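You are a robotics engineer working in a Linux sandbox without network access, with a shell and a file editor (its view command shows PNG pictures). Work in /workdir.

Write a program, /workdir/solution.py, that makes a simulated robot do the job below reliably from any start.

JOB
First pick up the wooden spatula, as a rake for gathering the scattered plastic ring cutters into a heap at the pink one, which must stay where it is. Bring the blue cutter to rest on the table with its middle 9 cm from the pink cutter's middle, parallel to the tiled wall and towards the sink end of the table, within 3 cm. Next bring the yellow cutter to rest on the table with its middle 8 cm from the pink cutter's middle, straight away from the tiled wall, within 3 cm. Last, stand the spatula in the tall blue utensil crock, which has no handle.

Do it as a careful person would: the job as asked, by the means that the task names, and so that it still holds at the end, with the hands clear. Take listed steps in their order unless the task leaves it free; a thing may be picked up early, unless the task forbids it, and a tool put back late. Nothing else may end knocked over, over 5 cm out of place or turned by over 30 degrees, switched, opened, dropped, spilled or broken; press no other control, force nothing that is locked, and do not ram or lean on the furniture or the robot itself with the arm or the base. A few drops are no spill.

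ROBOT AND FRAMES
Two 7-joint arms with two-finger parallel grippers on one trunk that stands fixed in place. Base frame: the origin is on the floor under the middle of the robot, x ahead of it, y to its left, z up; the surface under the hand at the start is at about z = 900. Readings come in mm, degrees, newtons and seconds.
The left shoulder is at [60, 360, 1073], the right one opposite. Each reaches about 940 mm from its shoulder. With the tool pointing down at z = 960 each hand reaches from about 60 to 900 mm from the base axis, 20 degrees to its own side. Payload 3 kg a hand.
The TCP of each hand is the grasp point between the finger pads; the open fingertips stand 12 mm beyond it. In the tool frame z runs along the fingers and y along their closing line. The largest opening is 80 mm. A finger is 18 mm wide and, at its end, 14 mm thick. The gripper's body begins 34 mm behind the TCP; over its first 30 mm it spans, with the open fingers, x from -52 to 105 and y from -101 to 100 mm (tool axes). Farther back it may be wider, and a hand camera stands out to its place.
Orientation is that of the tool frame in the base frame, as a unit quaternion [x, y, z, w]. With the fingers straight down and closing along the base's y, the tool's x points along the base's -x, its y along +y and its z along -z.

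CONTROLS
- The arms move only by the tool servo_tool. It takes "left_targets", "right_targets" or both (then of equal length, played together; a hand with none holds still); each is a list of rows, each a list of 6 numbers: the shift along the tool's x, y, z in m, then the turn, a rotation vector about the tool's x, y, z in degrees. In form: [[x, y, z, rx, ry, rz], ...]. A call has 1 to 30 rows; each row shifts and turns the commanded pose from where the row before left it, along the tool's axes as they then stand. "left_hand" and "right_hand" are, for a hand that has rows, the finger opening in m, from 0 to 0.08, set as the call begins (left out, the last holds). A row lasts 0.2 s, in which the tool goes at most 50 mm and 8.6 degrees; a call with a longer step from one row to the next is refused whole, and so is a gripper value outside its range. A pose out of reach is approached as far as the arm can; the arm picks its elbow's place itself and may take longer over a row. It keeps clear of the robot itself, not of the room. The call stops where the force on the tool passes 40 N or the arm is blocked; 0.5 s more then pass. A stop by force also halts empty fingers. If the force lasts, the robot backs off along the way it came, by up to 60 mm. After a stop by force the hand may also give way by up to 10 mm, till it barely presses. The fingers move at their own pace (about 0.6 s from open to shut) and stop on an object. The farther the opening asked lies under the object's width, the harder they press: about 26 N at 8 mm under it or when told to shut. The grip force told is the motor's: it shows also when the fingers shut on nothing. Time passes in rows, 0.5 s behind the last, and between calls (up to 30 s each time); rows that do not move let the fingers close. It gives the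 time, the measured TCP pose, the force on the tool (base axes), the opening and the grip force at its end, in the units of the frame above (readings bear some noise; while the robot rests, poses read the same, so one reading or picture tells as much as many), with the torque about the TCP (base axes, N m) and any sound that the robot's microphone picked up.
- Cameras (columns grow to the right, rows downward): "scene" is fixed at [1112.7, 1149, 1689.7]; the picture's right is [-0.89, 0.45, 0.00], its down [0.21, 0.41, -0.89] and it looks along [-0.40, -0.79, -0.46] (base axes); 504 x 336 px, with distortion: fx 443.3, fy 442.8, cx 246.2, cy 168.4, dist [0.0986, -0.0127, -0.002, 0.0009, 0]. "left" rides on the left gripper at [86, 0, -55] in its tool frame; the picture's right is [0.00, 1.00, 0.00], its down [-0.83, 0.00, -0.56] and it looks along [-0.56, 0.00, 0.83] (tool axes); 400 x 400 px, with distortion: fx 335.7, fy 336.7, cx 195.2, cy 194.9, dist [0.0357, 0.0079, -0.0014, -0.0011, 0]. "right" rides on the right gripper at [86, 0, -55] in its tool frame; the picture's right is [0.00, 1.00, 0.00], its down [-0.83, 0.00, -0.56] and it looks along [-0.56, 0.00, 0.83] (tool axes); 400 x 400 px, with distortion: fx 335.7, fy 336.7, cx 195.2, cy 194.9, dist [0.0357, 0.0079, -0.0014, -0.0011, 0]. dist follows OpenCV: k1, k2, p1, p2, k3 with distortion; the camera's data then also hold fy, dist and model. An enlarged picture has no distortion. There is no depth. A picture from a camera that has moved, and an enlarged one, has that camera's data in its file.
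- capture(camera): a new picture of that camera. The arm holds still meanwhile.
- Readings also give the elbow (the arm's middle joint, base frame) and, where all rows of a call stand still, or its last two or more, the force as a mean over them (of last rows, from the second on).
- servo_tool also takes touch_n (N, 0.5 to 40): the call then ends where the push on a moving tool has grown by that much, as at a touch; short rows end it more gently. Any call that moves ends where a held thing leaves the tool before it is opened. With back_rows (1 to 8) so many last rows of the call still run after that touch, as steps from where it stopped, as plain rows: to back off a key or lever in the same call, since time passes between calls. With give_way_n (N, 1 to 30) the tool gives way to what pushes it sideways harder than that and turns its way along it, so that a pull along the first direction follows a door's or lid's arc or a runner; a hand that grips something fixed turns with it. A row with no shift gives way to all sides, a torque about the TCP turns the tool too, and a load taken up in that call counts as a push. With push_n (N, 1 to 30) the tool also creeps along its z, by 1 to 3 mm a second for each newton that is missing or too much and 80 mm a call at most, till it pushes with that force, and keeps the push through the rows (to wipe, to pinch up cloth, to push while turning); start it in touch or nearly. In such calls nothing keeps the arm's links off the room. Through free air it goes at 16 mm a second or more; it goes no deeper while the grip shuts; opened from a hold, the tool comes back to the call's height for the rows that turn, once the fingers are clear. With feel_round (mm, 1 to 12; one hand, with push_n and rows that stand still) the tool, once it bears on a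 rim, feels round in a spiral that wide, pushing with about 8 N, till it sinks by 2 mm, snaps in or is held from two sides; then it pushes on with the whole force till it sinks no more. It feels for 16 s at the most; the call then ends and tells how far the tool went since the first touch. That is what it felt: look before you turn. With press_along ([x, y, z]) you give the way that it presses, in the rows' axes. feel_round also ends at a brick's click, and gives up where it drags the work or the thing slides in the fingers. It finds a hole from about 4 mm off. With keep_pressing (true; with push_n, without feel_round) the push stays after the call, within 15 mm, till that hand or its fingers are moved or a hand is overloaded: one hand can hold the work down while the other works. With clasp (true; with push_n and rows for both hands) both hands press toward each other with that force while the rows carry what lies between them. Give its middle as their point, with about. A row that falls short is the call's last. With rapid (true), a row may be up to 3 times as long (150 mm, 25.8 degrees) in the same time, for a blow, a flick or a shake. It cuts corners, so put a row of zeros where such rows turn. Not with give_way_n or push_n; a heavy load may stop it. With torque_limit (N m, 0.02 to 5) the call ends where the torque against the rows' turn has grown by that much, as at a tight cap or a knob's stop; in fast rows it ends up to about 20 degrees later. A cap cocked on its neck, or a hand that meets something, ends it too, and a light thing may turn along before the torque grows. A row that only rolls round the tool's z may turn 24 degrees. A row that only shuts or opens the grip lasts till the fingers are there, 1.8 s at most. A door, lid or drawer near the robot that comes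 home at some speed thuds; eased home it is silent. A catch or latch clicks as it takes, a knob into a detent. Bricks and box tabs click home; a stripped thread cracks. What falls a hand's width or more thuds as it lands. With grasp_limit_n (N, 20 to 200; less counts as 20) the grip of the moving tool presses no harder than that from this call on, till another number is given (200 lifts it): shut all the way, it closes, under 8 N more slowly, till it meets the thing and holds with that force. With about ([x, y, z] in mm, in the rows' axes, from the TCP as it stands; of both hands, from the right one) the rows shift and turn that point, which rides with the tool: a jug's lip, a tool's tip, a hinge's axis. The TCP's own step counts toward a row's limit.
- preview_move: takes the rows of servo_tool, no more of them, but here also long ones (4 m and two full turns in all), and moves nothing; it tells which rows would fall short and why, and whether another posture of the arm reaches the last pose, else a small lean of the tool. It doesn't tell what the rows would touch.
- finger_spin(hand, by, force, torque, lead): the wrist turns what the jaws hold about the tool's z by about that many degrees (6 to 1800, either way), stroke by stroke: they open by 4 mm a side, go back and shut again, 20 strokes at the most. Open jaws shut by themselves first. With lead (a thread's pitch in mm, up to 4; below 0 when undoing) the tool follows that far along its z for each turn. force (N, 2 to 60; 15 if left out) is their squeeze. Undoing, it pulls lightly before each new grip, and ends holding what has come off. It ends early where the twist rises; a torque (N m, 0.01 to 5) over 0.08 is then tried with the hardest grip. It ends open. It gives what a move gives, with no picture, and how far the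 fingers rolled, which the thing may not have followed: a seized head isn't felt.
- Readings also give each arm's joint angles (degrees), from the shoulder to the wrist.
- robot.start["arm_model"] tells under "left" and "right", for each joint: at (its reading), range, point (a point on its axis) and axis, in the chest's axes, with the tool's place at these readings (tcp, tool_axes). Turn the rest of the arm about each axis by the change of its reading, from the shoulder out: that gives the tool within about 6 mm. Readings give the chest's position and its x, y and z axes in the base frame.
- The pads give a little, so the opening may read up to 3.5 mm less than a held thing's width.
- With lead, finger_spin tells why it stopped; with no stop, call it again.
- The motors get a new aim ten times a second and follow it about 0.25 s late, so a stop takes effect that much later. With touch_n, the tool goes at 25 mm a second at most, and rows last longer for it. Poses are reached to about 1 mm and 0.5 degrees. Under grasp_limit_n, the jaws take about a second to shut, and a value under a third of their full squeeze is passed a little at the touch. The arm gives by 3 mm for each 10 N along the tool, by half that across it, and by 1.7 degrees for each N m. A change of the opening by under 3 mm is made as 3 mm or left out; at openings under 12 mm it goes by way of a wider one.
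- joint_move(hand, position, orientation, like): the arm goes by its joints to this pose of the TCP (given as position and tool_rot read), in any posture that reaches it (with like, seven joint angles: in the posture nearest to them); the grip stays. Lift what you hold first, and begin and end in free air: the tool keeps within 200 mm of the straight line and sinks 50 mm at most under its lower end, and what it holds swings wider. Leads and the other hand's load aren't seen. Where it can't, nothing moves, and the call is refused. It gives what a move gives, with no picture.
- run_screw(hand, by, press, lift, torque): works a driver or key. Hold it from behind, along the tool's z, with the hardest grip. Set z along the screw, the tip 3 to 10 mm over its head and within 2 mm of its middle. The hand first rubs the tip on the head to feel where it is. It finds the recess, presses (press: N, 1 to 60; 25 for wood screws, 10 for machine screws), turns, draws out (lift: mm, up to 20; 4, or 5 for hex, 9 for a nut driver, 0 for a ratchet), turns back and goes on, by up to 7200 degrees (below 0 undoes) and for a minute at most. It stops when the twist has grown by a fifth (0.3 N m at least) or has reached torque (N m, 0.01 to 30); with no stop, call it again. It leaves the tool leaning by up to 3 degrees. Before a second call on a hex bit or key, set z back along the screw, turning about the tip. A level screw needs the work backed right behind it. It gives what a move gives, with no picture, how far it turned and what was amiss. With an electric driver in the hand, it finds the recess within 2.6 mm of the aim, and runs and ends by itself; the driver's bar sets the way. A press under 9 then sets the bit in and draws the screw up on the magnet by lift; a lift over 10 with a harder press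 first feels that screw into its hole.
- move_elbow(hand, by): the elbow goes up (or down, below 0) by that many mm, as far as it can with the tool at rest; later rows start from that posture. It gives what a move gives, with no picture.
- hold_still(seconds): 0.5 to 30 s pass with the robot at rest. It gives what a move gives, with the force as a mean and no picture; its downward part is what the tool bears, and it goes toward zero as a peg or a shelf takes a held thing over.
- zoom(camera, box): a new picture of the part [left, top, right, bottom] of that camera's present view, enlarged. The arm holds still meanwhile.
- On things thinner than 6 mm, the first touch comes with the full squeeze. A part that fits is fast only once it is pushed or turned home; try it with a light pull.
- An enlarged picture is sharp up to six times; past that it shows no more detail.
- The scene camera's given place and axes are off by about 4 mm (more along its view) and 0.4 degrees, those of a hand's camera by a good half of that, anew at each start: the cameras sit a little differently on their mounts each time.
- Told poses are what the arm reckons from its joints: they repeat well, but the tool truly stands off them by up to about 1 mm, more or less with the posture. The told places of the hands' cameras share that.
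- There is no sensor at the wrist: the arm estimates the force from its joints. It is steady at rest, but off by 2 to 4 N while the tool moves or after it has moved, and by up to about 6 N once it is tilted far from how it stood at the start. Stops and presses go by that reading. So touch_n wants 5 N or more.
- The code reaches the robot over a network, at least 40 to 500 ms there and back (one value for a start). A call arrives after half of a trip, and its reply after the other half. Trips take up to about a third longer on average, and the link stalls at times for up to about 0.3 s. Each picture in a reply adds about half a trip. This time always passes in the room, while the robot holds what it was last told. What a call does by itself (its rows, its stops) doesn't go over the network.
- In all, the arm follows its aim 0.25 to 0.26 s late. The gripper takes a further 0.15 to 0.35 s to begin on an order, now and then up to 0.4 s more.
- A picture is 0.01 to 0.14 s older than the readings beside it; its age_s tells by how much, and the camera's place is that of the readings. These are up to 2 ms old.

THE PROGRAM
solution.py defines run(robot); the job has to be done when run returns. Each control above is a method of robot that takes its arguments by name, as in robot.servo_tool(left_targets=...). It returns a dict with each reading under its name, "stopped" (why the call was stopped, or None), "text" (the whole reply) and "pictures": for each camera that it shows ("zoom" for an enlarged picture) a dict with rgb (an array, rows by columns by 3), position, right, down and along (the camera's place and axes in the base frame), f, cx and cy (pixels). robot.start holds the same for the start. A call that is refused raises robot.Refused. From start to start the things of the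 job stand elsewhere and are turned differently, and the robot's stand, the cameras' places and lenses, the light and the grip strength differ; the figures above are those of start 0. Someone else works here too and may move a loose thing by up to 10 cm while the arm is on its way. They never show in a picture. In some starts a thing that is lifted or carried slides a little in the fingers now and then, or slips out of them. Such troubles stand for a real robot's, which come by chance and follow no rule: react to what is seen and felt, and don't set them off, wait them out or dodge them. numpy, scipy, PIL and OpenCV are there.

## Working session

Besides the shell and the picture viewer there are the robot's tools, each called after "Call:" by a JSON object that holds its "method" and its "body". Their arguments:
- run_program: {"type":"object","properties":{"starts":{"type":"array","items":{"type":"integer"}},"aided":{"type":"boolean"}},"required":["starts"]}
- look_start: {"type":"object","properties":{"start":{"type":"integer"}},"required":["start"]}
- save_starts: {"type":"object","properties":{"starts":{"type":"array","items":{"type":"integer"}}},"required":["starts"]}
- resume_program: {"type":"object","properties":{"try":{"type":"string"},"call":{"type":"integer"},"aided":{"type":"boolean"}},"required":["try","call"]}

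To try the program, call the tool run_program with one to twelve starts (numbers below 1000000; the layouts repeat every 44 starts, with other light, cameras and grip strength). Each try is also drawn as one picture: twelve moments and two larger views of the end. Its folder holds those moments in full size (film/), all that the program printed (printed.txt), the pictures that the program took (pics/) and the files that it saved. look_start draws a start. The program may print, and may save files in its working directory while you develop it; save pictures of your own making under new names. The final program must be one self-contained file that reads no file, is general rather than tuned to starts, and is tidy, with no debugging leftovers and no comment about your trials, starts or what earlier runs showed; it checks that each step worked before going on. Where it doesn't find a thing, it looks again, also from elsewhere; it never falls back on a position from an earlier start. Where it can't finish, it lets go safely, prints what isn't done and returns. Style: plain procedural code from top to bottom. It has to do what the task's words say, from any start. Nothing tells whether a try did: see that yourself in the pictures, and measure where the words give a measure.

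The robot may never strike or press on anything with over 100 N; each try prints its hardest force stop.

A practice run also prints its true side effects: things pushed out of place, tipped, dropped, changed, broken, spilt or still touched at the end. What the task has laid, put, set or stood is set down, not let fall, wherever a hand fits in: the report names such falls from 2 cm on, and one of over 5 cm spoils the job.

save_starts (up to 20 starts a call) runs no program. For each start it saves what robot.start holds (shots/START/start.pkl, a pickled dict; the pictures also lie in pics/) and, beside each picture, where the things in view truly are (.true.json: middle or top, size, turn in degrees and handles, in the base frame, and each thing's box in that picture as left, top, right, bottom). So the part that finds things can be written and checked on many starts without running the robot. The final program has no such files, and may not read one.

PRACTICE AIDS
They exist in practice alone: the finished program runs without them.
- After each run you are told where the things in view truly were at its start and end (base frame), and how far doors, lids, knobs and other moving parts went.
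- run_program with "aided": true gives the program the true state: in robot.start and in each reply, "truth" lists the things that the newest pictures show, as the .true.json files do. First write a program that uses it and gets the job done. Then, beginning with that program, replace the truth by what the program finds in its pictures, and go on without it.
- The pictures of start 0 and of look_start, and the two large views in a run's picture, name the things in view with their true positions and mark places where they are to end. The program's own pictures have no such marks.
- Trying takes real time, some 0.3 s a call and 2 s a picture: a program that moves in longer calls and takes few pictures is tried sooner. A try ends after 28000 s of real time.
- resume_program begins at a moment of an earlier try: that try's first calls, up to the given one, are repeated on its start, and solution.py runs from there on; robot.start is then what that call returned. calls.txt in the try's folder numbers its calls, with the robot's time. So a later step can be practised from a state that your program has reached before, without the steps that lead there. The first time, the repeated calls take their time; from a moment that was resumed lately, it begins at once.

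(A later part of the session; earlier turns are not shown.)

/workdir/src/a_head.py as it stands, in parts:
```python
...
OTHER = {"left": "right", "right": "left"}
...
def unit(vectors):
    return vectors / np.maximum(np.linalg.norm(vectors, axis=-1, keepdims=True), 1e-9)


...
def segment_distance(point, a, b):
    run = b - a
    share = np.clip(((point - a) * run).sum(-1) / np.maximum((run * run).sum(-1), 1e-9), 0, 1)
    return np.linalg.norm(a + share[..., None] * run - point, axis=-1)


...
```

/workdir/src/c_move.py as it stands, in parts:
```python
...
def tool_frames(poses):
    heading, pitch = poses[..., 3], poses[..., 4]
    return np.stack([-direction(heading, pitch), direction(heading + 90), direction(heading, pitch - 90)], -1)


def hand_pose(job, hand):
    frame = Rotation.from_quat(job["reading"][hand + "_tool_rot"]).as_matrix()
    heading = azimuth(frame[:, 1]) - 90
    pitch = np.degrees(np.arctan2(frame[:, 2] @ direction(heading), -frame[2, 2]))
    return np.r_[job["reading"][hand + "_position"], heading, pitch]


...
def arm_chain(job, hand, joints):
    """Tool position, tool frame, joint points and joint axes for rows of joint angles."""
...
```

```bash
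cd /workdir && cat src/a_head.py src/b_see.py src/c_move.py > solution.py && cat >> solution.py <<'EOF'
TRACE=[]
np.set_printoptions(precision=0,suppress=True,linewidth=200)
def run(robot):
    arms={h:{k:np.array(v,float) for k,v in robot.start["arm_model"][h].items()} for h in OTHER}
    for a in arms.values(): a["axis"]=unit(a["axis"])
    job={"robot":robot,"reading":robot.start,"arms":arms}
    def jm(h,q,text=False):
        q=np.array(q,float); q0=np.array(job["reading"][h+"_joint angles"]); t=job["reading"]["clock"]
        P,F,_,_=arm_chain(job,h,np.linspace(q0,q,21)); dev=segment_distance(P,P[0],P[-1]).max(); sink=min(P[0,2],P[-1,2])-P[:,2].min()
        try: r=job["reading"]=robot.joint_move(hand=h,position=P[-1].tolist(),orientation=Rotation.from_matrix(F[-1]).as_quat().tolist(),like=q.tolist())
        except robot.Refused as e: print("refused",q,f"dev {dev:.0f} sink {sink:.0f}",str(e)[:200]); return
        print(h,f"dt {r['clock']-t:.1f} dqmax {np.abs(q-q0).max():.0f} j{np.abs(q-q0).argmax()+1} len {np.linalg.norm(np.diff(P,axis=0),axis=1).sum():.0f} dev {dev:.0f} sink {sink:.0f}",np.array(r[h+"_joint angles"])-q,np.array(r[h+"_position"])-P[-1],r["stopped"], r["text"][:150].replace("\n"," ") if text else "")
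    jm("left",[5,-4,7,84,0,100,22],True)
    jm("left",[5,-4,7,84,0,100,-150])
    jm("left",[25,-20,7,100,0,120,-100])
    jm("left",[25,10,0,90,0,130,0])
    jm("left",[0,-25,0,100,0,100,0])
    jm("left",[0,-25,0,120,-50,40,80])
    jm("left",[40,-25,-40,100,20,100,0])
    jm("left",[100,20,-100,100,-20,100,0])
    jm("left",[160,35,-150,110,0,100,0])
    jm("left",[-20,-35,30,110,0,100,0],True)
    jm("left",[0,-25,0,100,0,100,0])
    jm("right",[60,-25,0,100,0,100,0],True)
    jm("right",[0,-25,0,100,0,100,0])
    def pv(h,target):
        pose=hand_pose(job,h); F=tool_frames(pose); n=10
        rows=[[*(F.T@(np.array(target)-pose[:3])/n/1000),0,0,0]]*n
        r=robot.preview_move(**{h+"_targets":rows}); print(pose,target,{k:v for k,v in r.items() if k not in ("text",) and not k.startswith(("left","right","chest"))},r["text"][:330].replace("\n"," "))
    pv("left",[0,0,1100]); pv("left",[400,200,1100])
EOF
```

```text
(no output)
```

Call:
{"method": "run_program", "body": {"starts": [0], "aided": true}}

```text
start 0: the program ran to its end; ended at 36 s after 15 calls; force stops 0; side effects: none; picture: runs/016_start0/film.png
truly, at the start (base frame, mm): wooden spatula middle [528.0, 63.0, 906.0], turned -155.0 degrees; round dough cutter middle [322.0, -50.0, 917.0], turned 57.0 degrees; table right end top [834.0, -283.0, 900.0], turned -135.0 degrees; small dough cutter middle [436.0, -267.0, 917.0], turned -50.0 degrees; table front strip top [986.0, 499.0, 900.0], turned -135.0 degrees; utensil crock middle [767.0, 376.0, 980.0], turned -50.0 degrees; mug middle [796.0, -350.0, 947.0], turned 165.0 degrees; sponge middle [704.0, -449.0, 916.0]; large dough cutter middle [593.0, -107.0, 917.0], turned -135.0 degrees; kettle lid middle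 [919.0, -517.0, 1115.0], turned to -0.0 degrees (shut 0.0, open 82.0); kettle switch middle [830.0, -451.0, 938.0], turned to 0.0 degrees (shut 0.0, open 14.0)
truly, at the end (base frame, mm): wooden spatula middle [528.0, 63.0, 906.0], turned -155.0 degrees; round dough cutter middle [322.0, -50.0, 917.0], turned 57.0 degrees; table right end top [834.0, -283.0, 900.0], turned -135.0 degrees; small dough cutter middle [436.0, -267.0, 917.0], turned -50.0 degrees; table front strip top [986.0, 499.0, 900.0], turned -135.0 degrees; utensil crock middle [767.0, 376.0, 980.0], turned -50.0 degrees
truly, parts that move: kettle lid turns from 0 (shut) to 82 (open) degrees: -0 at the start, -0 to -0 on the way, -0 at the end; kettle switch turns from 0 (shut) to 14 (open) degrees: 0 at the start, 0 to 0 on the way, 0 at the end
ition: [410.6, 251.2, 1325.4] left_tool_rot: [0.048, 0.988, 0.145, 0.018] left_contact_force: [0.1, -1.6, -1.1] left_ft_torque: [0
left dt 1.6 dqmax 29 j3 len 130 dev 10 sink 0 [-0.  0.  0. -0.  0.  0.  0.] [1. 0. 1.] None 
right dt 2.3 dqmax 56 j1 len 480 dev 62 sink 0 [-2.  0.  1. -0.  0.  0. -0.] [-0.  0.  0.] None clock: 33.1 left_position: [456.8, 359.8, 1375.2] left_tool_rot: [-0.002, 0.999, 0.0, 0.043] left_contact_force: [-1.4, -1.4, -0.5] left_ft_torque: [0
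right dt 2.5 dqmax 58 j1 len 416 dev 53 sink 0 [ 0. -0.  0.  0.  0. -0.  0.] [ 0. -0.  0.] None 
[ 457.  360. 1375.    0.    5.] [0, 0, 1100] {'stopped': None, 'every row is in reach': '', 'truth': [{'name': 'wooden spatula', 'centre': [528.0, 63.0, 906.0], 'size': [297.0, 57.0, 11.0], 'yaw': -155.0, 'tilt': 0, 'foot_top_z': [900.0, 911.0], 'handles': [[584.0, 89.0, 906.0]]}, {'name': 'round dough cutter', 'centre': [322.0, -50.0, 917.0], 'size': [61.0, 61.0, 34.0], 'yaw': 57.0, 'tilt': 0, 'foot_top_z': [900.0, 934.0]}, {'name': 'table right end', 'top': [834.0, -283.0, 900.0], 'size': [540.0, 640.0], 'yaw': -135.0}, {'name': 'small dough cutter', 'centre': [436.0, -267.0, 917.0], 'size': [47.0, 47.0, 34.0], 'yaw': -50.0, 'tilt': 0, 'foot_top_z': [900.0, 934.0]}, {'name': 'table front strip', 'top': [986.0, 499.0, 900.0], 'size': [1800.0, 240.0], 'yaw': -135.0}, {'name': 'utensil crock', 'centre': [767.0, 376.0, 980.0], 'size': [125.0, 122.0, 160.0], 'yaw': -50.0, 'tilt': 0, 'foot_top_z': [900.0, 1060.0]}], 'pictures': {}} every row is in reach
[ 457.  360. 1375.    0.    5.] [400, 200, 1100] {'stopped': None, 'every row is in reach': '', 'truth': [{'name': 'wooden spatula', 'centre': [528.0, 63.0, 906.0], 'size': [297.0, 57.0, 11.0], 'yaw': -155.0, 'tilt': 0, 'foot_top_z': [900.0, 911.0], 'handles': [[584.0, 89.0, 906.0]]}, {'name': 'round dough cutter', 'centre': [322.0, -50.0, 917.0], 'size': [61.0, 61.0, 34.0], 'yaw': 57.0, 'tilt': 0, 'foot_top_z': [900.0, 934.0]}, {'name': 'table right end', 'top': [834.0, -283.0, 900.0], 'size': [540.0, 640.0], 'yaw': -135.0}, {'name': 'small dough cutter', 'centre': [436.0, -267.0, 917.0], 'size': [47.0, 47.0, 34.0], 'yaw': -50.0, 'tilt': 0, 'foot_top_z': [900.0, 934.0]}, {'name': 'table front strip', 'top': [986.0, 499.0, 900.0],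 'size': [1800.0, 240.0], 'yaw': -135.0}, {'name': 'utensil crock', 'centre': [767.0, 376.0, 980.0], 'size': [125.0, 122.0, 160.0], 'yaw': -50.0, 'tilt': 0, 'foot_top_z': [900.0, 1060.0]}], 'pictures': {}} every row is in reach
```

```bash
cd /workdir && cut -c1-150 runs/016_start0/printed.txt | head -12
```

```text
left dt 1.0 dqmax 10 j7 len 4 dev 0 sink 0 [-0. -0.  0.  0.  0.  0.  0.] [-0.  1.  0.] None clock: 1.0 left_position: [560.1, 251.9, 1334.9] left_tool
left dt 4.8 dqmax 172 j7 len 1 dev 0 sink 0 [ 4.  0. -4. -0. -0.  0.  0.] [-0. -0.  0.] None 
left dt 2.0 dqmax 50 j7 len 230 dev 15 sink 0 [ 0.  0. -0. -0. -0.  0.  0.] [0. 0. 0.] None 
left dt 3.1 dqmax 100 j7 len 170 dev 9 sink 0 [-4. -0.  4.  0. -0. -0.  1.] [-0.  0. -0.] None 
left dt 1.9 dqmax 35 j2 len 268 dev 21 sink 0 [ 0.  0. -0.  0.  0.  0. -0.] [-0. -0. -0.] None 
left dt 2.7 dqmax 80 j7 len 182 dev 38 sink 5 [-1.  0.  1.  0.  0. -0. -0.] [ 0. -0. -1.] None 
left dt 2.6 dqmax 80 j7 len 194 dev 50 sink 22 [-1.  0.  0. -0.  0.  0. -0.] [-0. -0. -0.] None 
left dt 2.6 dqmax 61 j1 len 274 dev 66 sink 65 [-0.  1. -0.  0.  1. -0. -1.] [-0. -0.  1.] None 
left dt 2.3 dqmax 60 j1 len 209 dev 17 sink 0 [-7.  3.  4. -0.  4.  0. -4.] [-0. -0.  0.] None 
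left dt 6.2 dqmax 176 j3 len 526 dev 250 sink 231 [ 2.  0. -1.  0. -1. -0.  1.] [-0. -0. -0.] None clock: 29.2 left_position: [410.6, 251.2, 1325.4] l
left dt 1.6 dqmax 29 j3 len 130 dev 10 sink 0 [-0.  0.  0. -0.  0.  0.  0.] [1. 0. 1.] None 
right dt 2.3 dqmax 56 j1 len 480 dev 62 sink 0 [-2.  0.  1. -0.  0.  0. -0.] [-0.  0.  0.] None clock: 33.1 left_position: [456.8, 359.8, 1375.2] left
```

```bash
cd /workdir && grep -h "FAIL" runs/015_start*/log.txt | grep -v "changed by" | grep -v "left the tool" | cut -c1-190 | awk '{k=$4 $8 $9; if(k!=l) print; l=k}' | head -20; grep -h "follow.*right" runs/015_start7/log.txt | awk '$1>95 && $1<110' | cut -c1-170; grep -h -m3 -i "short\|clear\|itself" runs/015_start7/calls.txt | head
```

```text
  94.3    follow 0.01s right FAIL to [ 293. -228. 1271. -335.   28.] at [ 500. -207. 1256.   74.   19.] q [ 17. -23.  -3. 119.  16.  75. -64.] F [-0.  1.  0.] w 80.1   
 104.5    follow 0.01s left FAIL to [ 346. -231.  952. -196.  -13.] at [ 178. -169. 1041. -161.  -23.] q [ 41.   6.  44. 118. -29.  67. -62.] F [-0.  1.  0.] w 11.5   
 108.5    follow 0.01s left FAIL to [ 347. -230.  952. -197.  -13.] at [ 178. -169. 1041. -161.  -23.] q [ 41.   6.  44. 118. -29.  67. -62.] F [-0.  0.  0.] w 11.5   
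 196.8    follow 0.00s left FAIL to [ 368. -280.  907. -181.   -5.] at [ 196. -277. 1098. -181.   -6.] q [ 62.  18.  20.  93. -12.  70. -96.] F [-0.  1. -2.] w 11.5 touch  
 201.8    follow 0.00s left FAIL to [ 367. -281.  907. -181.   -7.] at [ 197. -278. 1099. -181.   -6.] q [ 62.  18.  21.  92. -13.  71. -95.] F [-1. -0. -1.] w 11.5 touch  
 221.1    follow 0.00s left FAIL to [ 367. -280.  907. -181.   -7.] at [ 196. -277. 1102. -181.   -7.] q [ 63.  17.  19.  93. -14.  70. -95.] F [-1.  1. -1.] w 11.5 touch  
 230.5    follow 0.00s left FAIL to [ 367. -281.  907. -180.   -7.] at [ 197. -280. 1101. -181.   -7.] q [ 62.  18.  20.  92. -14.  71. -94.] F [ 0. -0. -1.] w 11.5 touch  
 235.8    follow 0.00s left FAIL to [ 367. -282.  907. -180.   -7.] at [ 195. -281. 1102. -180.   -8.] q [ 62.  18.  21.  91. -15.  71. -94.] F [-2. -0. -1.] w 11.5 touch  
 241.2    follow 0.00s left FAIL to [ 367. -281.  907. -180.   -7.] at [ 196. -280. 1102. -181.   -7.] q [ 62.  18.  21.  91. -15.  71. -94.] F [-1. -0. -1.] w 11.5 touch  
 246.6    follow 0.00s left FAIL to [ 368. -281.  907. -180.   -7.] at [ 196. -280. 1100. -181.   -7.] q [ 61.  18.  22.  92. -15.  71. -94.] F [-1.  0.  2.] w 11.5 touch  
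 251.7    follow 0.00s left FAIL to [ 367. -281.  907. -180.   -8.] at [ 196. -280. 1102. -180.   -8.] q [ 61.  18.  22.  91. -15.  72. -93.] F [ 0. -1. -1.] w 11.5 touch  
 256.7    follow 0.00s left FAIL to [ 367. -282.  907. -180.   -8.] at [ 196. -281. 1102. -181.   -8.] q [ 64.  18.  19.  92. -14.  71. -94.] F [ 0.  0. -0.] w 11.5 touch  
 261.9    follow 0.00s left FAIL to [ 367. -280.  907. -181.   -8.] at [ 196. -277. 1103. -181.   -8.] q [ 63.  17.  20.  92. -14.  70. -95.] F [ 0.  0. -1.] w 11.5 touch  
 267.1    follow 0.00s left FAIL to [ 367. -282.  907. -180.   -8.] at [ 196. -281. 1103. -181.   -8.] q [ 63.  18.  20.  92. -14.  71. -94.] F [-0.  0. -2.] w 11.5 touch  
 278.8    follow 0.00s left FAIL to [ 367. -281.  907. -180.   -8.] at [ 197. -280. 1104. -180.   -8.] q [ 62.  18.  21.  91. -15.  72. -93.] F [-1. -1.  1.] w 11.5 touch  
 289.1    follow 0.00s left FAIL to [ 368. -281.  907. -180.   -8.] at [ 197. -280. 1100. -180.   -8.] q [ 61.  18.  22.  92. -15.  71. -93.] F [-2.  0. -2.] w 11.5 touch  
 294.5    follow 0.00s left FAIL to [ 367. -281.  907. -181.   -8.] at [ 196. -279. 1103. -181.   -8.] q [ 64.  18.  19.  92. -15.  71. -94.] F [-1.  0. -2.] w 11.3 touch  
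 310.0    follow 0.00s left FAIL to [ 368. -281.  907. -180.   -8.] at [ 198. -280. 1102. -180.   -8.] q [ 62.  18.  20.  92. -15.  71. -93.] F [ 0.  0. -1.] w 11.3 touch  
 394.3    follow 0.01s right FAIL to [ 297. -363. 1248.    4.   14.] at [ 306. -380. 1249.   10.   15.] q [-38. -68.  13. 144.  22.  91. -39.] F [ 1.  1. -1.] w 79.9   
 422.2    follow 0.00s left FAIL to [ 484.   -5. 1230. -143.  -40.] at [ 484.   -4. 1170. -143.  -40.] q [ 37.  -2.  15. 112. -41.  75. -77.] F [-0. -1.  0.] w 80.0   
 100.3    follow 0.01s right ok to [ 369. -469. 1171. -264.   28.] at [ 369. -469. 1171. -264.   28.] q [  12.  -41.  -34.  136.    4.   89. -110.] F [3. 1. 2.] w 79.9   
```

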